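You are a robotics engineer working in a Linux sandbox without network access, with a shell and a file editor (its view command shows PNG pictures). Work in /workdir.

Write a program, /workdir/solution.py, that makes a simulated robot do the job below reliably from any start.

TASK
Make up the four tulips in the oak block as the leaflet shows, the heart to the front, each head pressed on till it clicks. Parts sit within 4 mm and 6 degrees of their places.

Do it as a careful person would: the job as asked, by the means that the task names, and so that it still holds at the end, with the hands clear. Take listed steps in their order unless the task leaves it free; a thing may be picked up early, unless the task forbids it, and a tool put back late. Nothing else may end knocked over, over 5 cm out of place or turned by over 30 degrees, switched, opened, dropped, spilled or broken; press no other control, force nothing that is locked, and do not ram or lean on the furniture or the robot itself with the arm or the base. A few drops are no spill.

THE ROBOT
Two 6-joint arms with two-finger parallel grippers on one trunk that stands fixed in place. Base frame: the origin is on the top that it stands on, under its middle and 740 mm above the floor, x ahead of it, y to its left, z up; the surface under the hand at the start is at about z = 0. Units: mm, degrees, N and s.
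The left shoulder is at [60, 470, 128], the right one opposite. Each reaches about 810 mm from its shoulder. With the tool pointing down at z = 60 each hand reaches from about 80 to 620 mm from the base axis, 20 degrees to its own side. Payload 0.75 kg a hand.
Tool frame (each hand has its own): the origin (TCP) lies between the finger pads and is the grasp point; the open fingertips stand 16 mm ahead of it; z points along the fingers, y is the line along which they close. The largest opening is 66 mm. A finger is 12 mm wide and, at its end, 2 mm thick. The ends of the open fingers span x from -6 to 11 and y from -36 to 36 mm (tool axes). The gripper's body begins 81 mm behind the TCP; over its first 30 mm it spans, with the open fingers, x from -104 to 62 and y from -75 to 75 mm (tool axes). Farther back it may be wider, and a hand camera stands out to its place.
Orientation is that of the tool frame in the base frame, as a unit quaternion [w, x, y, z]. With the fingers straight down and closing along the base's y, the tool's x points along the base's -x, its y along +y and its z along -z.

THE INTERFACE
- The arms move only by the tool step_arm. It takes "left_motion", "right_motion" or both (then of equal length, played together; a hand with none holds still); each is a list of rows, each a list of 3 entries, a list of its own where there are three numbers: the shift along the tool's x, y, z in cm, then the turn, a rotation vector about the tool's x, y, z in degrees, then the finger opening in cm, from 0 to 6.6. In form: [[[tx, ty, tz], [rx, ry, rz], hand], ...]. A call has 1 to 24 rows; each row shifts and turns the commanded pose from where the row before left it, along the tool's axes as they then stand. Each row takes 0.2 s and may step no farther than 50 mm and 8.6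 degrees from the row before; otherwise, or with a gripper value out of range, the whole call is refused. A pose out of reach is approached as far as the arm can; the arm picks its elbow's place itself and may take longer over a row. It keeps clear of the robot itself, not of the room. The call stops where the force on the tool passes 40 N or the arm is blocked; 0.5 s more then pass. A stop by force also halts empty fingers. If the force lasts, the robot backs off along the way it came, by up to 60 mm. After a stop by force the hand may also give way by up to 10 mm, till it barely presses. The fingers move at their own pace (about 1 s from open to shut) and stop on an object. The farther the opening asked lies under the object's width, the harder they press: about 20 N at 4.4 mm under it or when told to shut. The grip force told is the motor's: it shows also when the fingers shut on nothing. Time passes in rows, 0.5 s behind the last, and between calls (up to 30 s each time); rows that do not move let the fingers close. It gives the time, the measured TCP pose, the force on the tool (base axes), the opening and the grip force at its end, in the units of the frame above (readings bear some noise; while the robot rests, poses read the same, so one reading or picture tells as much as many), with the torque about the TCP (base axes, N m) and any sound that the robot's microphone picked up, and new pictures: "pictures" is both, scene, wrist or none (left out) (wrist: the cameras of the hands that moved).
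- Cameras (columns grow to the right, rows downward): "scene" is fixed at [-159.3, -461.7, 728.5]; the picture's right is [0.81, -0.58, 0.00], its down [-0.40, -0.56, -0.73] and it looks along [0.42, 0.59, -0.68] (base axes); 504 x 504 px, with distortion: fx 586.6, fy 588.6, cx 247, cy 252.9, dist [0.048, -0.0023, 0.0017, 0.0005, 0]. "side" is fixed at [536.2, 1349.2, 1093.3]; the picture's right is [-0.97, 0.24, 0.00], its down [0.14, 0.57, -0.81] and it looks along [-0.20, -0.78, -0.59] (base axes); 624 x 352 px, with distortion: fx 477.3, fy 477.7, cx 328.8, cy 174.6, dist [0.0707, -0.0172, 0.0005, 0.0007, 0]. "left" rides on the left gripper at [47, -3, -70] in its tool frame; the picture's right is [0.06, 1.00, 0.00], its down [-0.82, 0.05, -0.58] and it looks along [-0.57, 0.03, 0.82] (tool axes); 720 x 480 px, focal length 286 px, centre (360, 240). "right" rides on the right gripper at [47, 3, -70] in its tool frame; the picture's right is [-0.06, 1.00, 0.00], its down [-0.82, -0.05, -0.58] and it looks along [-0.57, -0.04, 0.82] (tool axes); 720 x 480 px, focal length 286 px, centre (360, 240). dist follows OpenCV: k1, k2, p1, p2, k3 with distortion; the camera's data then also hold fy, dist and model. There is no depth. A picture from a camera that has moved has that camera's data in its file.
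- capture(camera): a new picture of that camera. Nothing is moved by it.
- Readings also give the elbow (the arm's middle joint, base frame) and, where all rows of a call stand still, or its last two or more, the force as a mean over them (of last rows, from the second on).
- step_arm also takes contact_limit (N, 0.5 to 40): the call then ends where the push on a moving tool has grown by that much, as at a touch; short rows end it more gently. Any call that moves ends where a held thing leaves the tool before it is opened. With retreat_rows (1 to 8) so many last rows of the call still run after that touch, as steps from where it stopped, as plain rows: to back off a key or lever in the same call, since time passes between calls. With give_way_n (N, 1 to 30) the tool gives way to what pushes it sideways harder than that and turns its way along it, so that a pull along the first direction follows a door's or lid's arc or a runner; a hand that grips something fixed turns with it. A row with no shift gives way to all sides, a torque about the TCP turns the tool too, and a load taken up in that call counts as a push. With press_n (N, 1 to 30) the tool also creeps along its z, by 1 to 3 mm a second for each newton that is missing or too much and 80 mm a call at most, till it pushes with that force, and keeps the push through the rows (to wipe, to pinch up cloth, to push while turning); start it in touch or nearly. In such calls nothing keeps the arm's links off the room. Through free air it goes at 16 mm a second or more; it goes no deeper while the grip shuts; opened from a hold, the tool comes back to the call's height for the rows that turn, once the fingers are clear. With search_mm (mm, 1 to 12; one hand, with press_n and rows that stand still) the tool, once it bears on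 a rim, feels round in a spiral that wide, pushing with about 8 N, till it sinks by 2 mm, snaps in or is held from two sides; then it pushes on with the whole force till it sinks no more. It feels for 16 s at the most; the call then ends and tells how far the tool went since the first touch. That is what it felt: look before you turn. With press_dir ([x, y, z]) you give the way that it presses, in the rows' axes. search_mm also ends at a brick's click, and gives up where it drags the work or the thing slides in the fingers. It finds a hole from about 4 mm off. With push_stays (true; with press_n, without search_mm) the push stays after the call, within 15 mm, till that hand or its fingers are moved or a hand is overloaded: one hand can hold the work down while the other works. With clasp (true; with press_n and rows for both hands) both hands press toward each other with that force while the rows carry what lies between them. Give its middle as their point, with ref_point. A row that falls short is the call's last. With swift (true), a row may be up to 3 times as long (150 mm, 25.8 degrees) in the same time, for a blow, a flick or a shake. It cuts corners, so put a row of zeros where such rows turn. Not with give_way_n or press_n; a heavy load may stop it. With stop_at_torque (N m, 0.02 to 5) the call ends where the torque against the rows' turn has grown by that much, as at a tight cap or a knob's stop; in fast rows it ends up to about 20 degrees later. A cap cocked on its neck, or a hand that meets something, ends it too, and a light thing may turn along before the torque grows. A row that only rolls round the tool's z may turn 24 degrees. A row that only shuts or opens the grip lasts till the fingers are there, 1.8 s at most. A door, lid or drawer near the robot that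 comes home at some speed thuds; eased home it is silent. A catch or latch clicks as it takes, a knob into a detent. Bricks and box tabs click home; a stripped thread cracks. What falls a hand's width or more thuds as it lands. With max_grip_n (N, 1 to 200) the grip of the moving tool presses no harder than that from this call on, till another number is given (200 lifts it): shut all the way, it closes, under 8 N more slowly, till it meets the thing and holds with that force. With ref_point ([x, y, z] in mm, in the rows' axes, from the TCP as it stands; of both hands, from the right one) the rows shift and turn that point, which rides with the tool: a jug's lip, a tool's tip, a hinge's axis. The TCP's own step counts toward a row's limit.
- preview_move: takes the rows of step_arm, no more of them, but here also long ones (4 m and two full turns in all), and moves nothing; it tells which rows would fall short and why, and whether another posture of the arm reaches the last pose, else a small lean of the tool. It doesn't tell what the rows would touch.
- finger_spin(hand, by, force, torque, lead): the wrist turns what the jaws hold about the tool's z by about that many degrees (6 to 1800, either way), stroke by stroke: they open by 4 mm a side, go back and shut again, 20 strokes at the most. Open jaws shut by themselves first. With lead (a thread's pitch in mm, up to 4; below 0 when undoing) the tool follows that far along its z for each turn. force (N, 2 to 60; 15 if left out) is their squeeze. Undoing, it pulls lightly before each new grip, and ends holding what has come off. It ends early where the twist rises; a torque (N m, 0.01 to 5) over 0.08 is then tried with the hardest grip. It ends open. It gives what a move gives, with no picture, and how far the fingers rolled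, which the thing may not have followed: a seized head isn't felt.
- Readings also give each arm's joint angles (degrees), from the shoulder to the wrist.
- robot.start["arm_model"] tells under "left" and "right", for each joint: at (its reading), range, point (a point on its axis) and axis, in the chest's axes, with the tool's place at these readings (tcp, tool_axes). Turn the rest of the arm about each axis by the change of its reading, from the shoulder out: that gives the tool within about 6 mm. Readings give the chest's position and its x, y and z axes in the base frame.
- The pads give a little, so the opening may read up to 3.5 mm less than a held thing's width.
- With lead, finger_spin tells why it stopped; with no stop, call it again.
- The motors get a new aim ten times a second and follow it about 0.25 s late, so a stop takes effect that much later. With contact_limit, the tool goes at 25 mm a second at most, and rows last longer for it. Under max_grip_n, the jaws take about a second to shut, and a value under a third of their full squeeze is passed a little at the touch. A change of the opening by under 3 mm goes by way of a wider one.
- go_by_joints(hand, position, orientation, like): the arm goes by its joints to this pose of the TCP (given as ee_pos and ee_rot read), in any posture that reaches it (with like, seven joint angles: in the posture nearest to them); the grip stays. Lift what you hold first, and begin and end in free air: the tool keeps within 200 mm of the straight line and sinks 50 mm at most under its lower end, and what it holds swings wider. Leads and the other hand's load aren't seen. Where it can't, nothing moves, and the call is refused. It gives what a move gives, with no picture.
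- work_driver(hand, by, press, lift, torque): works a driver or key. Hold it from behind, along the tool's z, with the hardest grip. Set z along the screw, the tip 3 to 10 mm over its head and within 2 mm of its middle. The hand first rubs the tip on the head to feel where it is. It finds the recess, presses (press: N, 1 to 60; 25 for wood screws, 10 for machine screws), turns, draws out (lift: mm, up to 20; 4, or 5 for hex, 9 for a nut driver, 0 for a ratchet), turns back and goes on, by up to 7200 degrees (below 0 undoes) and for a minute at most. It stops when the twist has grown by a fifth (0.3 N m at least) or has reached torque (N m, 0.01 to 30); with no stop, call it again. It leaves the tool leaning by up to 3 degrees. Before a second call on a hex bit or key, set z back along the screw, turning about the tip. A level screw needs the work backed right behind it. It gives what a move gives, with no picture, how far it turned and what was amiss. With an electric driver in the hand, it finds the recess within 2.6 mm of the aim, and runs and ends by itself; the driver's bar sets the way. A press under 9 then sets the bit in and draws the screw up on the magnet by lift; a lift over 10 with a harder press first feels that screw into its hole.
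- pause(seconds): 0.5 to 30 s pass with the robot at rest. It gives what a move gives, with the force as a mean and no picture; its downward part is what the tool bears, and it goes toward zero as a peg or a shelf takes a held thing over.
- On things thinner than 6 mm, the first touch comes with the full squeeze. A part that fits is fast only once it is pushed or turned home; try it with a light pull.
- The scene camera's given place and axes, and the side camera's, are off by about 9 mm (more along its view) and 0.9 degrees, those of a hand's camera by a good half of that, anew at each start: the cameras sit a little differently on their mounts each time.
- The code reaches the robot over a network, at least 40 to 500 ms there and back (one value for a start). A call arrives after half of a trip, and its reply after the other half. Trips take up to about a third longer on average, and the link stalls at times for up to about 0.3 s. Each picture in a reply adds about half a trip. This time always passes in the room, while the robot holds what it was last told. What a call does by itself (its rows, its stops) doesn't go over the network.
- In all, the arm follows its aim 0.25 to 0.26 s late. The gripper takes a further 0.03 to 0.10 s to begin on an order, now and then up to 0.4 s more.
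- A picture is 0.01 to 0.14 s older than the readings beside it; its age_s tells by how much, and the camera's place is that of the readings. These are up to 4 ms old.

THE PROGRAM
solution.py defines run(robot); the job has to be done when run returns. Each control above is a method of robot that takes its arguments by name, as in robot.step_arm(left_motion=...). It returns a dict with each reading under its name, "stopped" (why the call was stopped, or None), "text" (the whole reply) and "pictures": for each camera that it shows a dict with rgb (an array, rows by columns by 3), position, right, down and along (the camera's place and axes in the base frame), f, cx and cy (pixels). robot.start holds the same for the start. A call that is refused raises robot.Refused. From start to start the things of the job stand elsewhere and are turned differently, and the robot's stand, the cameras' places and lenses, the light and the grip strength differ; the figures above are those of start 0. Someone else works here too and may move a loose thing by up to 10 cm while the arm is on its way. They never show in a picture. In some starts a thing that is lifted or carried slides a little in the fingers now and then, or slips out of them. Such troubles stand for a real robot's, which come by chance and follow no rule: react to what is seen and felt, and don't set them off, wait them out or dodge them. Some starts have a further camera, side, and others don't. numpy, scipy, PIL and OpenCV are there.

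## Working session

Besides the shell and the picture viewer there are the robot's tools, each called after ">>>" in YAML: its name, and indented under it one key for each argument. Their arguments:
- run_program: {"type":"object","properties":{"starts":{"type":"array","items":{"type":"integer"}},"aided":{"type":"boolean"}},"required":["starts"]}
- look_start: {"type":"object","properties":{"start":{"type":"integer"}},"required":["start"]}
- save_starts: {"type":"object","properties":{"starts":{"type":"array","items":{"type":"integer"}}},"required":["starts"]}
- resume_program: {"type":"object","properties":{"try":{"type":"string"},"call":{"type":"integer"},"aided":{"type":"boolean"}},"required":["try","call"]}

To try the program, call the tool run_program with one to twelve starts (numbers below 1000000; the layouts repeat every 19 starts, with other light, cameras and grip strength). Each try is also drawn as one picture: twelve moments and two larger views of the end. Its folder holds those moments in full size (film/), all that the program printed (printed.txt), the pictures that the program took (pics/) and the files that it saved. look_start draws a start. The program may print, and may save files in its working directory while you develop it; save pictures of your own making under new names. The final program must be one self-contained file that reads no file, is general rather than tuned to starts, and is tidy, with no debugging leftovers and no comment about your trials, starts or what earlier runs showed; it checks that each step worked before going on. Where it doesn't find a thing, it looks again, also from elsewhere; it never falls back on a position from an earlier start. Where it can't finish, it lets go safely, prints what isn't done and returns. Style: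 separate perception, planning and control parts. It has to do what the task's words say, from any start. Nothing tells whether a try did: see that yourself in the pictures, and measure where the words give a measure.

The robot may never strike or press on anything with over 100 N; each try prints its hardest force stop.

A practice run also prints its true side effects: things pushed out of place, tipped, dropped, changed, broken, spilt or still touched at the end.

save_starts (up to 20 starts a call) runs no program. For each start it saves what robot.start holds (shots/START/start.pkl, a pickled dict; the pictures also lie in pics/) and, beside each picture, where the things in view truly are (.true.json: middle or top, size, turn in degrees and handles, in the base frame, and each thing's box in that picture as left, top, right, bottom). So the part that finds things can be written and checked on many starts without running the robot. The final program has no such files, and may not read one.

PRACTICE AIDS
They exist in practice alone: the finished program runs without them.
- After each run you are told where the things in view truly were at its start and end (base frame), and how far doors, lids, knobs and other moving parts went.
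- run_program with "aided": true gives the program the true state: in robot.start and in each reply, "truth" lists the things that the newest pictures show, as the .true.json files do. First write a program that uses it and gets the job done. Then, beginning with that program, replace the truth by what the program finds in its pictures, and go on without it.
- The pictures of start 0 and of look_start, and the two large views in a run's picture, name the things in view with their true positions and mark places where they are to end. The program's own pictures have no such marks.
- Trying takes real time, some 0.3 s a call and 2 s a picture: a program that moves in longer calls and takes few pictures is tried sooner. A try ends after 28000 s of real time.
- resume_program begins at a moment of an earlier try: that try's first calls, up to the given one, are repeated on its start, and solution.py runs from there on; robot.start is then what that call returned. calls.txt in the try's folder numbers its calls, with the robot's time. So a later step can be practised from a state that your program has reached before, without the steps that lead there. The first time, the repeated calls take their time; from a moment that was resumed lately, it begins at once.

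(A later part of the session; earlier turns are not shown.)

```bash
cd /workdir/w; cat s3_planning.py; cat dev.py; cat x_stem.py; cat ../build.sh; ls /workdir /workdir/runs
```

```text
# =============================================================================================
# Planning: clearances, postures and paths
# =============================================================================================

class HandShape:
    """The hand at one opening: its solids' face planes, and points all over them."""

    def __init__(self, opening):
        solids = hand_solids(opening)
        # The body keeps a little more distance than the fingers.
        margins = [0.0] * 4 + [4.0] * len(BODY_SOLIDS)
        planes = [np.unique(ConvexHull(solid).equations.round(4), axis=0) - (0, 0, 0, margin)
                  for solid, margin in zip(solids, margins)]
        self.planes = np.vstack(planes)
        self.firsts = np.cumsum([0] + [len(p) for p in planes[:-1]])
        points = np.vstack([along(a, b, 30.0) for solid in solids for a, b in itertools.combinations(solid, 2)])
        inner = points[np.unique(np.round(points / 16), axis=0, return_index=True)[1]]
        points = np.vstack(solids + [inner])
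        self.balls = balls(points, np.where(points[:, 2] < -60, 4.0, 0.0))

    def distances(self, points):
        """No more than the distances of points in the tool frame from the hand."""
        return np.maximum.reduceat(points @ self.planes[:, :3].T + self.planes[:, 3], self.firsts, 1).min(1)


def link_balls(model, joints):
    _, (shoulder, _, elbow, wrist, _, _), _ = model.chain(joints)
    return np.vstack([balls(np.linspace(shoulder, elbow, 7)[2:], 48.0), balls(np.linspace(elbow, wrist, 9), 40.0)])


class Scene:
    """What the arms must keep clear of: boxes and groups of balls, by name."""

    def __init__(self):
        self.boxes, self.balls = {}, {}
        self.balls["trunk"] = np.vstack([balls(along((0, 0, 20), (0, 0, 70), 25), 68.0),
                                         balls(along((0, 0, 100), (0, 0, 700), 30), 40.0)])
        self.put_box("table", frame(origin=(300, 0, -50)), (1000, 1000, 50))
        for side in (1, -1):
            self.put_box(f"base {side}", frame(origin=(40, 470 * side, 0)), (105, 100, 70))

    def put_box(self, name, pose, half, rim=False):
        self.boxes[name] = pose, np.array(half, float)
        if rim:
            corners = rectangle(*half)
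            self.balls[name] = balls(place(pose, np.vstack([corners, rim_of(corners, 10.0)[0]])), 0.0)

    def drop(self, name):
        self.boxes.pop(name, None)
        self.balls.pop(name, None)

    def obstacles(self, ignore=(), extra=NO_BALLS):
        boxes = [box for name, box in self.boxes.items() if name not in ignore]
        groups = [group for name, group in self.balls.items() if name not in ignore]
        return Obstacles(boxes, np.vstack(groups + [extra]))


class Obstacles:
    def __init__(self, boxes, some_balls):
        self.balls = some_balls
        into = np.array([inverse(pose)[:3] for pose, _ in boxes]).reshape(-1, 4)
        self.axes, self.origins = into[:, :3].T, into[:, 3]
        self.halves = np.array([half for _, half in boxes]).ravel()

    def from_boxes(self, some):
        beyond = (np.abs(some[:, :3] @ self.axes + self.origins) - self.halves).reshape(len(some), -1, 3)
        outside = np.maximum(beyond, 0.0)
        distances = np.sqrt(np.einsum("ijk,ijk->ij", outside, outside)) + np.minimum(beyond.max(-1), 0.0)
        return distances.min(1, initial=1e3) - some[:, 3]

    def from_balls(self, some):
        a, b = some[:, :3], self.balls[:, :3]
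        squares = (a * a).sum(1)[:, None] + (b * b).sum(1) - 2 * a @ b.T
        return (np.sqrt(np.maximum(squares, 0.0)) - self.balls[:, 3]).min(1, initial=1e3) - some[:, 3]

    def gaps(self, some):
        """How far each of these balls is from the nearest obstacle."""
        return np.minimum(self.from_boxes(some), self.from_balls(some))


class Space:
    """The room that one arm has, with its hand at one opening and with what it carries."""

    LEVERS = np.radians([650.0, 650.0, 500.0, 230.0, 260.0, 130.0])

    def __init__(self, model, obstacles, opening, load=NO_BALLS):
        self.model, self.obstacles, self.load = model, obstacles, load
        self.hand = HandShape(opening)

    def clearance(self, joints):
        tool, obstacles = self.model.tool(joints), self.obstacles
        hand = (self.hand.distances(place(inverse(tool), obstacles.balls[:, :3])) - obstacles.balls[:, 3]).min()
        links, load = link_balls(self.model, joints), place_balls(tool, self.load)
        least = min(hand, obstacles.from_boxes(place_balls(tool, self.hand.balls)).min(),
                    obstacles.gaps(np.vstack([links, load])).min())
        return min(least, Obstacles([], links[:9]).from_balls(load).min(initial=1e3))

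    def room(self, poses):
        """The least clearance along these tool poses; below zero where one is out of reach."""
        path = [self.model.reach(pose) for pose in poses]
        if any(joints is None for joints in path):
            return -1e3
        return min(map(self.clearance, path))

    def sweep(self, a, b, margin):
        """Steps along the straight joint path, short ones near things; None if it isn't free."""
        span = max(np.abs(b - a) @ self.LEVERS, 1e-6)
        steps, share, clearance = [], 0.0, self.clearance(a)
        while share < 1.0:
            share = min(1.0, share + np.clip(2.0 * clearance, 12.0, 110.0) / span)
            steps.append(a + (b - a) * share)
            clearance = self.clearance(steps[-1])
            if clearance < margin:
                return None
        return steps

    def route(self, start, goal, margin=18.0):
        """A free joint path, straight if it can be, else by way of random postures."""
        margin = min(margin, 0.8 * self.clearance(start) - 0.5, 0.8 * self.clearance(goal) - 0.5)
        random = np.random.default_rng(0)
        trees = [[start]], [[goal]]
        way = [start, goal] if self.sweep(start, goal, margin) else None
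        for attempt in range(600):
            if way:
                break
            share = random.choice([0.0, 0.5, 1.0, random.uniform()])
            lifted = self.model.reach(shifted(self.model.tool(start + (goal - start) * share),
                                              random.normal((0, 0, 60), 25 + attempt / 5)))
            if lifted is None:
                continue
            via = np.clip(lifted + random.normal(0, attempt / 25, 6), self.model.LOW, self.model.HIGH)
            if self.clearance(via) < margin + 5:
                continue
            joined = []
            for tree in trees:
                nearest = sorted(tree, key=lambda branch: np.abs(branch[-1] - via) @ self.LEVERS)[:2] + tree[:1]
                branch = next((branch for branch in nearest if self.sweep(branch[-1], via, margin)), None)
                if branch:
                    tree.append(branch + [via])
                    joined.append(branch)
            if len(joined) == 2:
                way = joined[0] + [via] + joined[1][::-1]
        if not way:
            raise Trouble(f"the {self.model.side} arm has no free path")
        return [step for a, b in zip(way, way[1:]) for step in self.sweep(a, b, -1e3)]


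def aim_camera(model, target, azimuth, pitch, distance, raised=12.0):
    """The tool pose from which the camera sees the target at this distance, raised over the fingers' direction."""
    axes = hand_axes(azimuth, pitch)
    sight = turn(-Y * raised) @ Z
    return frame(axes, target - axes @ (model.mount[:3, 3] + sight * distance))


def most_varied(features, count):
    """The numbers of as many rows as asked for that differ as much as they can."""
    chosen = [int(length(features - features.mean(0)).argmax())] if len(features) else []
    while len(chosen) < min(count, len(features)):
        chosen.append(int(length(features[:, None] - features[chosen]).min(1).argmax()))
    return chosen


def easy_views(space, target, pitches, distances, raised=12.0):
    """Tool poses for pictures of a place that are free and don't twist the wrist far, with their joints."""
    poses = [aim_camera(space.model, target, *way, raised) for way in itertools.product(range(-180, 180, 20), pitches, distances)]
    reached = [(pose, space.model.reach(pose)) for pose in poses]
    return [(pose, joints) for pose, joints in reached if joints is not None and abs(joints[5]) < 125
            and abs(joints[3]) < 75 and joints[4] > 25 and space.clearance(joints) > 18]


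def varied_views(space, target, count):
    """Tool poses for pictures of a place, in postures that differ as much as they can."""
    ways = easy_views(space, target, (-30, -15, 0, 15, 30, 45, 55), (200, 260))
    chosen = most_varied(np.array([joints * (1, 1, 1, 1, 1, 0.4) for _, joints in ways]).reshape(-1, 6), count)
    return [ways[k][0] for k in sorted(chosen, key=lambda k: -ways[k][1][5])]


def survey_views(space, target, distance, count, azimuth=None):
    """Tool poses for pictures of a place from different sides; with azimuth, the hand heads roughly that way."""
    for farther in (0, 50, 110):
        ways = easy_views(space, target, (-40, -30, -15, 0, 15), [distance + farther], 16.0)
        ways = [way for way in ways if azimuth is None or abs(wrap(bearing(-way[0][:3, 0]) - azimuth)) < 42]
        if len(ways) >= 3 * count:
            break
    chosen = most_varied(np.array([(pose @ space.model.mount)[:3, 3] for pose, _ in ways]).reshape(-1, 3), count)
    return [ways[k][0] for k in sorted(chosen, key=lambda k: ways[k][1][5])]


def sight_is_free(eye, point, obstacles, hand, tool):
    """Whether nothing but the last few millimetres round a point lies between it and a camera."""
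    sight = along(point + unit(eye - point) * 9.0, eye, 4.0)
    return min(obstacles.gaps(balls(sight, 0.0)).min() - 2.0, hand.distances(place(inverse(tool), sight)).min() - 3.0) > 0


def watching_pose(space, point, elevation, holder, tool, seen, now):
    """Where one hand's camera best watches a point while the other hand, at this tool pose, works there.

    The view should cross that of the holder's own camera, and no things in seen may hide the point.
    """
    own = bearing(point - (tool @ holder.model.mount)[:3, 3])
    options = []
    for azimuth, steeper, distance, raised in itertools.product(range(-180, 180, 10), (-10, 0, 10, 20), (165, 200, 250), (12, 28)):
        crossing = abs(wrap(azimuth - own))
        pose = aim_camera(space.model, point, azimuth, 90 - elevation - steeper - raised, distance, raised)
        joints = space.model.reach(pose) if 45 < crossing < 140 else None
        if joints is not None:
            cost = abs(crossing - 100) / 25 + abs(steeper) / 12 + distance / 45 + np.abs(joints - now).max() / 120
            options.append((cost + max(0.0, abs(joints[3]) - 90) / 30, pose, joints))
    hand = HandShape(holder.width)
    for _, pose, joints in sorted(options, key=lambda option: option[0]):
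        eye = (pose @ space.model.mount)[:3, 3]
        if space.clearance(joints) > 12 and sight_is_free(eye, point, seen, hand, tool):
            return pose
    raise Trouble("there is no place to watch from")


# A way to hold a part: the pads meet its axis at a height, so deep in the hand's z. The fingers are
# pitched from its axis and head along spin; cost tells how little it suits the job.
Grasp = namedtuple("Grasp", "height pitch spin depth cost")


def hand_on(grasp):
    """The tool's pose in the part's frame."""
    return frame(hand_axes(grasp.spin, grasp.pitch), Z * grasp.height) @ frame(origin=(-PAD_MIDDLE, 0.0, -grasp.depth))


def grasps_for(part, spin_wanted=0.0):
    spins = range(-180, 180, 10)
    if isinstance(part, Stem):
        return [Grasp(h, p, s, d, abs(h - 48) / 12 + abs(p - 56) / 6 + abs(d - 8) / 5)
                for h, p, s, d in itertools.product(range(36, 73, 3), (52, 56, 61), spins, (8, 11, 13))]
    if isinstance(part, Head):
        return [Grasp(h, p, s, d, abs(h - 29) / 5 + abs(p - 42) / 12 + abs(d - 2) / 5)
                for h, p, s, d in itertools.product((26, 29, 32), (15, 25, 35, 42, 50, 60), spins, (2, 6))]
    return [Grasp(h, p, s, d, abs(h - 9) / 4 + abs(p - 58) / 14 + abs(d - 9) / 4 + abs(wrap(s - spin_wanted)) / 120)
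            for h, p, s, d in itertools.product((7, 9, 11), (20, 30, 40, 50, 58, 66, 80), spins, (9, 12))]


def backed(tool, distance):
    return tool @ frame(origin=-Z * distance)


def best_grasp(space, part, grasps):
    """The grasp with the most room and the least cost, and that score; None where none has room."""
    options = []
    for grasp in grasps:
        tool = part.pose @ hand_on(grasp)
        if tool[2, 2] < -0.45 and abs(tool[2, 1]) < 0.5:
            joints = space.model.reach(tool)
            if joints is not None and space.model.reach(shifted(tool, Z * 45)) is not None:
                options.append((grasp.cost + 3 * abs(tool[2, 1]) + max(0.0, abs(joints[3]) - 70) / 40, grasp, tool, joints))
    best = None
    for cost, grasp, tool, joints in sorted(options, key=lambda option: option[0]):
        needed = 0.5 if best is None else best[1] + cost
        if needed >= 4.0:
            break
        room = space.clearance(joints)
        if room > needed:
            room = min(room, 4.0, space.room([backed(tool, distance) for distance in (8, 16, 26, 38, 50)]))
        if room > needed:
            best = grasp, room - cost
    return best


import os, pickle, time, traceback
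np.set_printoptions(precision=2, suppress=True, linewidth=170)
LOG = []
class Spy:
    def __init__(s, robot):
        s.robot, s.start, s.Refused, s.n = robot, robot.start, robot.Refused, 0
        s.keep(robot.start, 'start', {})
    def keep(s, r, name, kw):
        d = dict(r); d['pictures'] = {k: {a: b for a, b in p.items() if a != 'rgb'} for k, p in r.get('pictures', {}).items()}
        d.update(n=s.n, call=name, kw={k: v for k, v in kw.items() if not k.endswith('motion')}, wall=time.time(), cpu=time.process_time())
        for p in r.get('pictures', {}).values(): p['n'] = s.n
        LOG.append(d); Spy.last = r
        for t in r.get('truth') or []: TRUTH.setdefault(t['name'], []).append((s.n, t))
    def __getattr__(s, name):
        def call(**kw):
            r = getattr(s.robot, name)(**kw); s.n += 1; s.keep(r, name, kw); return r
        return call
TRUTH = {}
NOTES = []
def _short(v):
    if isinstance(v, np.ndarray) and v.shape == (4, 4): return 'T%s z%s x%s' % (v[:3, 3].round(1), v[:3, 2].round(2), v[:3, 0].round(2))
    if isinstance(v, float): return '%.2f' % v
    if isinstance(v, (list, tuple)): return '[' + ', '.join(map(_short, v)) + ']'
    return str(v)
def note(*a):
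    n = LOG[-1]['n'] if LOG else -1
    NOTES.append((n,) + a)
    with open('notes.txt', 'a') as f: f.write('%d t%.0f %s\n' % (n, next((r['time_s'] for r in LOG[::-1] if 'time_s' in r), 0), ' '.join(map(_short, a))))
def savelog():
    pickle.dump(dict(log=LOG, notes=NOTES), open('log.pkl', 'wb'))
def start_number(): return int(os.getcwd().split('start')[-1].split('_')[0])
_main = globals().get('experiment') or run
def run(robot):
    try: _main(Spy(robot))
    except Exception:
        note('CRASH', traceback.format_exc()); print(traceback.format_exc()[-600:])
    finally:
        note('end cpu', time.process_time(), 'wall', time.time() - LOG[0]['wall']); savelog()


def experiment(robot):
    job=Job(robot); rig=job.rig; T=job.table; L,R=rig.arms
    T.survey()
    for k in (0,1):
      try:
        stem=T.stems[k]; g=job.pick(L,stem)
        seat=T.hole(k)
        ways=[]
        for a in range(-180,180,10):
            ps=[seat@flat_frame(0,0,a,z)@inverse(L.held) for z in (16,0,12-g.height)]
            ways.append((0,ps+[backed(ps[-1],40)]))
        job.bring(L,seat,ways,40)
        seat=job.line_up(L,lambda V:find_hole(V,T.hole(k)),(14,7))
        job.lower(L,seat,[4,2,0,-2,-4,-7]+list(range(-10,int(10-g.height),-3)))
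        job.see_held(L,rig.look(L,R),1.0)
        job.let_go(L); rig.look(L,R); note('truth',TRUTH.get(['short stem','longest stem'][k])[-1])
      except Trouble as e: note('TROUBLE',str(e)); rig.look(L,R); break
#!/bin/sh
# usage: build.sh [experiment file]
cd /workdir/w; cat s[0-9]*.py $1 dev.py > ../solution.py; python3 -m py_compile ../solution.py
/workdir:
__pycache__
build.sh
pics
runs
shots
solution.py
src
start0
tmp
tools_m.py
w

/workdir/runs:
002_start14
003_start0
004_start0
005_start0
006_start12
006_start13
006_start2
006_start6
007_start0
008_start0
009_start1
010_start0
010_start10
010_start11
010_start12
010_start2
010_start3
010_start4
010_start5
010_start6
010_start7
010_start8
010_start9
011_start12
011_start2
011_start4
011_start5
011_start9
012_start2
012_start5
013_start5
014_start5
```

```bash
cd /workdir/w; cat s2_parts.py
```

```text
# =============================================================================================
# Perception: the loose parts
# =============================================================================================

def outline(view, pose, solids, spacing=3.0):
    """Points on the outline that convex solids have together in a picture, and its outward normals."""
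    points, pixels, normals, owners, hulls = [], [], [], [], []
    for k, solid in enumerate(solids):
        corners = view.project(place(pose, solid))
        order = cv2.convexHull(corners.astype(np.float32), returnPoints=False).ravel()
        order = np.r_[order, order[0]]
        sides = np.diff(corners[order], axis=0)
        outward = unit(sides[:, ::-1] * (1, -1))
        walked = np.r_[0.0, np.cumsum(length(sides))]
        stops = np.linspace(0.0, walked[-1], int(min(walked[-1] / spacing, 150)) + 4)[:-1] + 0.01
        side = np.minimum(np.searchsorted(walked, stops) - 1, len(sides) - 1)
        share = ((stops - walked[side]) / (length(sides[side]) + 1e-9))[:, None]
        points.append(solid[order[side]] * (1 - share) + solid[order[side + 1]] * share)
        pixels.append(corners[order[side]] + sides[side] * share)
        normals.append(outward[side])
        owners.append(np.full(len(stops), k))
        hulls.append((outward, (outward * corners[order[:-1]]).sum(1)))
    points, pixels, normals, owners = map(np.concatenate, (points, pixels, normals, owners))
    free = view.pick(view.open, pixels) & ((place(pose, points) - view.eye) @ view.camera[:3, 2] > 20)
    for k, (outward, limits) in enumerate(hulls):
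        free &= (owners == k) | (((pixels + 0.8 * normals) @ outward.T - limits).max(1) > 0)
    return points[free], normals[free]


def green_edge(inside, outside):
    """Weighs the steps from a green part to something else."""
    return np.clip(greenness(inside) / 0.04, 0, 1) * np.clip((0.08 - greenness(outside)) / 0.06, 0, 1)


def is_green(colour):
    return greenness(colour) > 0.03


def paleness(colour):
    """0 on wood and coloured things, rising to 1 on white ones."""
    brightest = colour.max(-1)
    return np.clip((colour.min(-1) / (brightest + 1.0) - 0.62) / 0.25, 0, 1) * np.clip((brightest - 70.0) / 40.0, 0, 1)


def petal_likeness(name, colour):
    """How much pixel values look like petals of this colour, from 0 to 1. Glints count a little."""
    red, green, blue = np.moveaxis(colour + 6.0, -1, 0)
    reddish = (green < 0.48 * red) & (blue < 0.52 * red) & (blue > 0.72 * green)
    pinkish = (blue - green > 0.02 * red) & (green < 0.93 * red) & (red > 60) & ~reddish
    yellowish = (blue < 0.45 * green + np.maximum(green - 215.0, 0.0) * 1.5) & (green > 0.66 * red) & (green < 1.03 * red)
    if name == "white":
        return paleness(colour) * ~pinkish
    own = {"red": reddish + 0.4 * pinkish, "pink": pinkish + 0.4 * reddish, "yellow": yellowish}[name]
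    return np.maximum(own, 0.5 * paleness(colour) * (red > 230))


def green_mask(view):
    """The pixels of green parts, without their glints and bores."""
    mask = cv2.morphologyEx(is_green(view.colour).astype(np.uint8), cv2.MORPH_CLOSE, np.ones((2, 2), np.uint8))
    _, labels, stats, _ = cv2.connectedComponentsWithStats(1 - mask, connectivity=4)
    return (mask > 0) | (stats[:, cv2.CC_STAT_AREA] < 150)[labels]


class Silhouettes:
    """Several pictures' green masks, as maps of the distance to their outlines."""

    def __init__(self, views):
        self.views, self.maps = views, []
        for view in views:
            mask = green_mask(view)
            outside, inside = (cv2.distanceTransform(some.astype(np.uint8), cv2.DIST_L2, 5)
                               for some in (~mask, mask | ~view.open))
            self.maps.append(np.where(view.open, np.where(mask, 0.5 - inside, outside - 0.5), np.nan))

    def excess(self, centres, radii):
        """For each picture, how far balls stand out of the mask; nan where they are hidden."""
        for view, distances in zip(self.views, self.maps):
            depths = (centres - view.eye) @ view.camera[:3, 2]
            yield view.pick(distances, view.project(centres)) * np.where(depths > 20, depths, np.nan) / view.focal + radii

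    def costs(self, poses, probes):
        """How badly a part at each of these poses would fill the masks; about 0.4 if it is there."""
        centres = np.einsum("nij,kj->nki", poses[:, :3, :3], probes[:, :3]) + poses[:, None, :3, 3]
        costs = [np.where(np.isnan(excess), 1.3, np.clip(excess, 0, 4) + 0.4 * np.clip(-excess, 0, 5))
                 for excess in self.excess(centres, probes[:, 3])]
        return np.mean(costs, (0, 2))

    def seeds(self, radius, heights, region, count):
        """Places in a region where a ball of this radius fits into the masks."""
        points = []
        for view, distances in zip(self.views, self.maps):
            inside = np.nan_to_num(-distances).astype(np.float32)
            ridge = (inside >= cv2.dilate(inside, np.ones((5, 5), np.uint8)) - 0.3) & (inside > 0.4 * radius)
            pixels = np.argwhere(ridge)[:, ::-1]
            pixels = pixels[region(view.on_level(pixels, 15.0))]
            pixels = pixels[::max(1, len(pixels) // 600)]
            points += [view.on_level(pixels, height) for height in heights]
        points = np.vstack(points)
        poses = np.tile(np.eye(4), (len(points), 1, 1))
        poses[:, :3, 3] = points
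        costs = self.costs(poses, balls((0, 0, 0), radius))
        return points[spread_out(points, costs, 0.6 * radius, count, 2.5)]

    def improve(self, pose, probes, spread, pivot=None):
        """A random search round a pose; returns the best pose and its cost."""
        random = np.random.default_rng(0)
        pivot = shifted(pose, pose[:3, :3] @ probes[0, :3]) if pivot is None else pivot
        spread = np.array(spread, float)
        changes = np.zeros((1, 6))
        for shrink in (1.0, 0.6, 0.35, 0.2, 0.1):
            changes = np.vstack([changes, changes[random.integers(len(changes), size=700)]
                                 + random.normal(size=(700, 6)) * spread * shrink])
            poses = pivot @ screws(changes) @ inverse(pivot) @ pose
            costs = self.costs(poses, probes) + 0.01 * ((changes / spread) ** 2).sum(1)
            order = np.argsort(costs)
            changes = changes[order[:10]]
        return poses[order[0]], costs[order[0]]


def screws(sixes):
    poses = np.tile(np.eye(4), (len(sixes), 1, 1))
    poses[:, :3, :3] = Rotation.from_rotvec(sixes[:, :3], degrees=True).as_matrix()
    poses[:, :3, 3] = sixes[:, 3:]
    return poses


def spread_out(points, costs, spacing, count, limit):
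    """The numbers of the cheapest points that lie apart from each other."""
    order, chosen = np.argsort(costs), []
    order = order[costs[order] < limit]
    while len(order) and len(chosen) < count:
        chosen.append(order[0])
        order = order[length(points[order] - points[order[0]]) > spacing]
    return np.array(chosen, int)


def attitudes(tilts, spacing, spins):
    """Axes that lean by each of these tilts to all sides, with each of these spins."""
    return np.array([turn(np.cross(Z, heading(side)) * tilt) @ turn(Z * spin) for tilt in tilts for spin in spins
                     for side in np.linspace(0, 360, int(360 * math.sin(math.radians(tilt)) / spacing) + 2)[1:]])


def fit_part(views, part, pose, spread, reaches=(5, 3, 2), pivot=None):
    """Fits a part's outline to the edges in the pictures."""

    def petal_edge(inside, outside):
        return np.maximum(green_edge(inside, outside), np.clip(4 * (petal_likeness(part.colour, inside) - petal_likeness(part.colour, outside)), 0, 1))

    def observe(pose, reach):
        marks, sought = [], 0
        for view in views:
            points, normals = outline(view, pose, part.solids)
            sought += len(points)
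            if len(points) and part.colour == "green":
                marks.append(find_edges(view, pose, points, normals, reach, green_edge))
            elif len(points):
                # Petals are uneven, so their marks count for less than the socket's.
                some = find_edges(view, pose, points, normals, reach + 1.5 * view.scale(pose[:3, 3]), petal_edge)
                weights = np.where(length(some.points[:, :2]) < SOCKET_RADIUS + 0.1, 1.0, 0.4 / view.scale(pose[:3, 3]))
                marks.append(some._replace(normals=some.normals * weights[:, None]))
        return marks, sought

    return fit_pose(pose, observe, spread, reaches, pivot)


def around(spot, radius):
    """A test for points that lie within this distance of a spot on the table."""
    return lambda points: length(points[:, :2] - np.asarray(spot)[:2]) < radius


def find_leaves(views, region, count):
    """Looks for leaves that stand or lie in a region; returns the good fits, the best first."""
    leaf, silhouettes = Leaf(0), Silhouettes(views)
    collar = frame(origin=Z * COLLAR_HEIGHT / 2)
    seeds = silhouettes.seeds(COLLAR_RADIUS, np.arange(5.0, 34.0, 2.0), region, 25 * count)
    standing, lying = attitudes([0], 9, range(0, 360, 10)), attitudes(range(60, 111, 10), 9, range(0, 360, 24))
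    signature = leaf.probes[[0, -1, -5, -6], :3]
    guesses = []
    for seed, axes in itertools.product(seeds, (standing, lying)):
        poses = np.tile(frame(origin=seed), (len(axes), 1, 1))
        poses[:, :3, :3] = axes
        poses = poses @ inverse(collar)
        for probes, keep in ((leaf.probes[-6:-4], 250), (leaf.probes, 8)):
            costs = silhouettes.costs(poses, probes)
            order = np.argsort(costs)[:keep]
            poses, costs = poses[order], costs[order]
        guesses += zip(poses, costs)

    def distinct(guesses, spacing, most):
        keys = np.array([place(pose, signature).ravel() for pose, _ in guesses])
        return [guesses[k][0] for k in spread_out(keys, np.array([cost for _, cost in guesses]), spacing, most, 2.6)]

    def is_new(pose):
        spine = np.vstack([Z * 9, BLADE_SECTIONS[2::2, 1]])
        return all(np.sort(length(place(pose, spine)[:, None] - place(fit.pose, spine)).min(1))[1] > 7 for fit in found)

    found = []
    for _ in range(count + 2):
        tried = distinct(guesses, 14.0, 8)
        rough = [silhouettes.improve(pose, leaf.probes, [5, 5, 14, 2, 2, 2], pose @ collar) for pose in tried]
        rough = [(pose, cost) for pose, cost in rough if is_new(pose) and place(pose, leaf.bulk[:, :3])[:, 2].min() > -7]
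        fits = [fit_part(views, leaf, pose, [3, 3, 6, 2, 2, 2], pivot=pose @ collar) for pose in distinct(rough, 6.0, 4)]
        for fit in sorted(fits, key=lambda fit: -fit.support):
            if fit.support > 0.55 and sum(len(marks.points) > 12 for marks in fit.marks) >= 2 and is_new(fit.pose):
                found.append(fit)
        guesses = [(pose, cost) for pose, cost in guesses if is_new(pose) and not any(pose is other for other in tried)]
        if len(found) >= count:
            break
    return sorted(found, key=lambda fit: -fit.support)[:count]


def find_head(views, head, region):
    """Looks for a head that stands or lies in a region; returns its fit or None."""
    images = [np.where(view.open, petal_likeness(head.colour, view.colour), np.nan) for view in views]
    grid = box_corners(np.arange(0.0, 700.0, 4.0), np.arange(-600.0, 600.0, 4.0), (17.0, 28.0, 39.0))
    grid, scores, middle = grid[region(grid)], 0.0, frame(origin=head.probes[2, :3])
    circle = np.array([heading(angle)[:2] for angle in range(0, 360, 36)])
    for view, image in zip(views, images):
        pixels, scales = view.project(grid)[:, None], view.focal / length(grid - view.eye)[:, None, None]
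        inner, outer = (np.nan_to_num(view.pick(image, pixels + scales * ring), nan=0.3).mean(1)
                        for ring in (np.vstack([circle * 13, circle[::2] * 6]), circle * 31))
        scores = scores + (inner - outer) / len(views)

    def contrast(pose):
        """How much more like petals the pictures are just inside the head's outline than outside."""
        steps = [np.zeros(20)]
        for view, image in zip(views, images):
            points, normals = outline(view, pose, head.solids, 8.0)
            pixels, band = view.project(place(pose, points)), 3.5 * view.scale(pose[:3, 3]) * normals
            green = is_green(view.pick(view.colour, pixels - band))
            steps.append(np.where(points[:, 2] < SOCKET_HEIGHT - 1.1, 2.0 * green,
                                  view.pick(image, pixels - band) - view.pick(image, pixels + band)))
        return np.nanmean(np.concatenate(steps))

    fits = []
    for seed in grid[spread_out(grid, -scores, 25.0, 2, -0.15)]:
        lying = max((frame(axes, seed) @ inverse(middle) for axes in attitudes((80, 95), 15, [0])), key=contrast)
        for pose in (frame(origin=seed) @ inverse(middle), lying):
            fits.append(fit_part(views, head, pose, [3, 3, 0.01, 3, 3, 3], (8, 5, 3, 2), pose @ middle))
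    fits = [fit._replace(support=contrast(fit.pose)) for fit in fits]
    return max((fit for fit in fits if fit.support > 0.15), key=lambda fit: fit.support, default=None)


def trace_stem(view, pose):
    """Where the green begins and ends along a line's z axis, and how white it is beyond each end."""
    stations = np.arange(-260.0, 260.0, 0.5)
    points = place(pose, stations[:, None] * Z)
    colours, seen = view.sample(view.colour, view.project(points)), view.shows(points)
    green = cv2.medianBlur((is_green(colours) & seen).astype(np.uint8)[None], 9)[0]
    green = cv2.morphologyEx(green[None], cv2.MORPH_CLOSE, np.ones((1, 41), np.uint8))[0]
    middle = len(stations) // 2
    first, last = middle - np.argmin(green[middle::-1]), middle + np.argmin(green[middle:])
    if first < 20 or last > len(stations) - 20 or not (seen[first - 12:first].all() and seen[last:last + 12].all()):
        return None
    whiteness = [colours[k + 2:k + 9, 2].mean() for k in (first - 10, last)]
    return stations[first], stations[last], whiteness


def find_stems(views, stems):
    """The poses of those of these stems that lie in the pictures."""
    found, silhouettes = {}, Silhouettes(views)
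    for view in views:
        _, labels, stats, _ = cv2.connectedComponentsWithStats((green_mask(view) & view.open).astype(np.uint8))
        for label in np.flatnonzero(stats[1:, 2:4].max(1) > 50) + 1:
            points = view.on_level(np.argwhere(labels == label)[:, ::-1], 14.0)
            middle = points.mean(0)
            _, sizes, (direction, _, _) = np.linalg.svd(points - middle, full_matrices=False)
            size = np.ptp(points @ direction)
            if not 90 < size < 260 or sizes[1] > 0.07 * sizes[0] or any(
                    length(place(inverse(fit.pose), middle)[:2]) < 15 for fit in found.values()):
                continue
            piece, line = Stem(0.8 * size), frame(turn_onto(Z, direction), middle)
            back = frame(origin=-Z * piece.shoulder / 2)
            heights = np.arange(3.0, 50.0, 2.0)
            guesses = np.array([frame(line[:3, :3], view.on_level(view.project(middle), z)) @ back for z in heights])
            guess = guesses[(silhouettes.costs(guesses, piece.probes) - 0.3 * np.isin(heights, (3, 21))).argmin()]
            guess, _ = silhouettes.improve(guess, piece.probes, [1, 1, 0.01, 1, 1, 0.01], guess @ inverse(back))
            line = fit_part(views, piece, guess, [0.3, 0.3, 0.01, 0.4, 0.4, 0.01], pivot=guess @ inverse(back)).pose @ inverse(back)
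            traces = [trace for trace in (trace_stem(other, line) for other in views) if trace]
            if not traces:
                continue
            first, last, (white_first, white_last) = (np.median(some, 0) for some in zip(*traces))
            stem = min(stems, key=lambda stem: abs(stem.shoulder - (last - first)))
            if abs(stem.shoulder - (last - first)) < 8 and abs(white_first - white_last) > 12:
                pose = line @ frame(turn(X * (0 if white_last > white_first else 180)), Z * (first + last) / 2)
                pose = pose @ frame(origin=-Z * stem.shoulder / 2)
                fit = fit_part(views, stem, pose, [0.1, 0.1, 0.01, 0.3, 0.3, 2], (3, 2))
                if fit.support > 0.5:
                    found[stem] = fit
    return found


def rim_contrast(views, images, corners, poses, band):
    """For a polygon at each of these poses, how much higher the images are just inside its rim than outside."""
    points, directions = rim_of(corners, 28.0)
    inward = np.cross(unit(np.cross(corners[1] - corners[0], corners[2] - corners[1])), directions)
    inner, outer = (np.einsum("nij,kj->nki", poses[:, :3, :3], points + inward * side) + poses[:, None, :3, 3]
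                    for side in (band, -band))
    total, count = 0.0, 1.0
    for view, image in zip(views, images):
        image = np.where(view.open, image, np.nan)
        contrast = view.pick(image, view.project(inner)) - view.pick(image, view.project(outer))
        total, count = total + np.clip(np.nan_to_num(contrast), -1, 1), count + np.isfinite(contrast)
    return (total / count).mean(1)


def find_leaflet(views):
    """The pose of the leaflet's foot, or None."""
    sheet = rectangle(LEAFLET_HEIGHT / 2, LEAFLET_HALF) + X * LEAFLET_HEIGHT / 2
    sheet = place(frame(turn(Y * (LEAFLET_LEAN - 90.0))), sheet)
    images = [paleness(view.colour) for view in views]
    guess, spans = flat_frame(490, 80, 0), (12.0, 100.0, 220.0)
    for band in (12.0, 5.0, 2.0):
        steps = np.array([band / 4.5, band, band])
        grid = box_corners(*(np.arange(-span, span + 0.1, step) for span, step in zip(spans, steps)))
        poses = guess @ screws(np.pad(grid, ((0, 0), (2, 1))))
        scores = rim_contrast(views, images, sheet, poses, band)
        guess, spans = poses[scores.argmax()], steps * 1.6
    return guess if scores.max() > 0.04 else None


def find_board(views, feet):
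    """The peg board's pose, from the feet of parts of which some stand on its pegs; or None."""
    poses, matches = [], []
    for (a, b), (c, d) in itertools.product(itertools.combinations(feet, 2), itertools.permutations(PEGS, 2)):
        yaw = wrap(bearing(b - a) - bearing(d - c))
        if abs(length((b - a)[:2]) - length(d - c)) < 4 and abs(yaw) <= 90:
            pose = flat_frame(0, 0, yaw)
            pose[:3, 3] = (a + b) / 2 - place(pose, (c + d) / 2)
            pose[2, 3] = np.clip(np.median(feet[:, 2]) - BOARD_TOP, -3, 3)
            gaps = length((place(pose, PEGS)[:, None] - feet)[..., :2]).min(0)
            poses.append(pose)
            matches.append(np.clip(1.0 - gaps / 8.0, 0, 1).sum())
    if not poses:
        return None
    images = [3.0 * np.log(view.colour[..., 0] + 20.0) for view in views]
    scores = rim_contrast(views, images, rectangle(*BOARD_HALF, BOARD_TOP), np.array(poses), 5.0)
    return poses[(scores + 0.15 * np.array(matches)).argmax()]


# =============================================================================================
# Perception: a part in the hand, and the place that it is to go on
# =============================================================================================

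def triangulate(views, pixels):
    """The point that the pictures show at these pixels. Their cameras are then made to agree on it."""
    across = [np.eye(3) - np.outer(ray, ray) for ray in (view.rays(pixel) for view, pixel in zip(views, pixels))]
    point = np.linalg.solve(sum(across), sum(some @ view.eye for some, view in zip(across, views)))
    point = point - across[0] @ (point - views[0].eye)
    for view, pixel in zip(views[1:], pixels[1:]):
        view.align(point, pixel)
    return point


def hole_pixel(view, guess):
    """The middle of the dark hole that shows near a point of the block's top, or None."""
    steps = np.arange(-15.0, 15.1, 0.25)
    points = guess + box_corners(steps, steps, [0.0]).reshape(len(steps), len(steps), 3)
    pixels = view.project(points)
    colours = view.sample(view.colour, pixels)
    free = view.pick(view.open, pixels) & (cv2.dilate(is_green(colours).astype(np.uint8), np.ones((5, 5), np.uint8)) == 0)
    if free.mean() < 0.4:
        return None
    darkness = np.clip(0.85 - colours[..., 0] / np.median(colours[free][:, 0]), 0, 0.4) * free
    discs = cv2.GaussianBlur(darkness, (0, 0), 9) - cv2.GaussianBlur(darkness, (0, 0), 26)
    middle = points.reshape(-1, 3)[discs.argmax()]
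    for _ in range(3):
        weights = darkness * (length(points - middle) < 5.5)
        if weights.sum() < 40:
            return None
        middle = np.einsum("ij,ijk->k", weights, points) / weights.sum()
    return view.project(middle)


def find_hole(views, guess):
    """A frame at the mouth of a hole, with z up; None unless all pictures show it."""
    pixels = [hole_pixel(view, guess[:3, 3]) for view in views]
    if any(pixel is None for pixel in pixels):
        return None
    return frame(origin=triangulate(views, pixels))


def green_end(view, pose, reach):
    """The pixel where a stem ends that lies below this frame's origin, along its z; or None."""
    stations = np.arange(-reach - 4.0, reach + 4.0, 0.1)
    points = place(pose, stations[:, None] * Z)
    sideways = unit(np.cross(pose[:3, 2], pose[:3, 3] - view.eye))
    colours = sum(view.sample(view.colour, view.project(points + sideways * k)) for k in (-0.8, 0.0, 0.8)) / 3
    green = np.clip(greenness(colours) / 0.06, 0, 1)
    best = np.argmax(np.cumsum(green - 0.5)[40:-25]) + 40
    if green[best - 40:best].mean() < 0.7 or green[best:best + 25].mean() > 0.4 or not view.shows(points[best - 20:best + 20]).all():
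        return None
    # Seen from above, the foot of the pin hides the middle of the stem's end.
    elevation = math.radians(90.0 - angle_between(pose[:3, 2], view.eye - points[best]))
    return view.project(points[best] + pose[:3, 2] * PIN_RADIUS * math.tan(elevation))


def find_stem_top(views, stem):
    """A frame at the tip of a standing stem's pin, with z along the stem; or None."""
    piece = Stem(50.0)
    pose = stem.pose @ frame(origin=Z * (stem.size - piece.size))
    pivot = pose @ frame(origin=Z * (piece.shoulder - 12.0))
    pose, _ = Silhouettes(views).improve(pose, piece.probes, [0.7, 0.7, 0.01, 3, 3, 0.01], pivot)
    fit = fit_sides(views, pose, 5.0, piece.shoulder - 5.0, [1, 1, 0.01, 2, 2, 0.01])
    shoulder = fit.pose @ frame(origin=Z * piece.shoulder)
    pixels = [green_end(view, shoulder, 9.0) for view in views]
    if fit.support < 0.4 or any(pixel is None for pixel in pixels):
        return None
    return frame(shoulder[:3, :3], triangulate(views, pixels)) @ frame(origin=Z * PIN_LENGTH)


def fit_sides(views, pose, low, high, spread, reaches=(6, 3, 2)):
    """Fits the two sides of a stem between two heights."""

    def observe(pose, reach):
        marks, sought = [], 0
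        for view in views:
            sideways = unit(np.cross(Z, place(inverse(pose), view.eye)))
            spine = along(Z * low, Z * high, 1.5)
            points = np.vstack([spine + sideways * STEM_RADIUS, spine - sideways * STEM_RADIUS])
            outward = unit(view.project(place(pose, points)) - view.project(place(pose, points * Z)))
            normals = line_normals(view, pose, points, Z)
            normals *= np.sign((normals * outward).sum(1))[:, None]
            seen = view.shows(place(pose, points))
            sought += seen.sum()
            if seen.any():
                marks.append(find_edges(view, pose, points[seen], normals[seen], reach, green_edge))
        return marks, sought

    return fit_pose(pose, observe, spread, reaches, pose @ frame(origin=Z * (low + high) / 2))


def find_held(views, part, guess, pads, play):
    """Fits a part that sits between the pads, which are at the origin of that frame (tool axes).

    play tells how far it may be from the guess: 1 after a grasp, less where it was seen a moment ago.
    """
    spread = np.array([1.5, 6.0, 8.0 if isinstance(part, Leaf) else 1.5, 3.0, 1.0, 3.0]) * play
    if part.colour == "green":
        guess, _ = Silhouettes(views).improve(guess, part.probes, spread, pads)
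    return fit_part(views, part, guess, np.maximum(spread, 1.0), (12, 6, 3, 2), pads)


def find_again(view, part):
    """Fits a part to one close picture, which tells little about how far off it is."""
    middle = place(part.pose, part.probes[0, :3])
    pivot = frame(turn_onto(Z, middle - view.eye), middle)
    guess = part.pose
    if part.colour == "green":
        guess, _ = Silhouettes([view]).improve(guess, part.probes, [0.3, 0.3, 1, 3, 3, 0.01], pivot)
    return fit_part([view], part, guess, [0.2, 0.2, 1, 3, 3, 0.05], (8, 4, 2), pivot)
```

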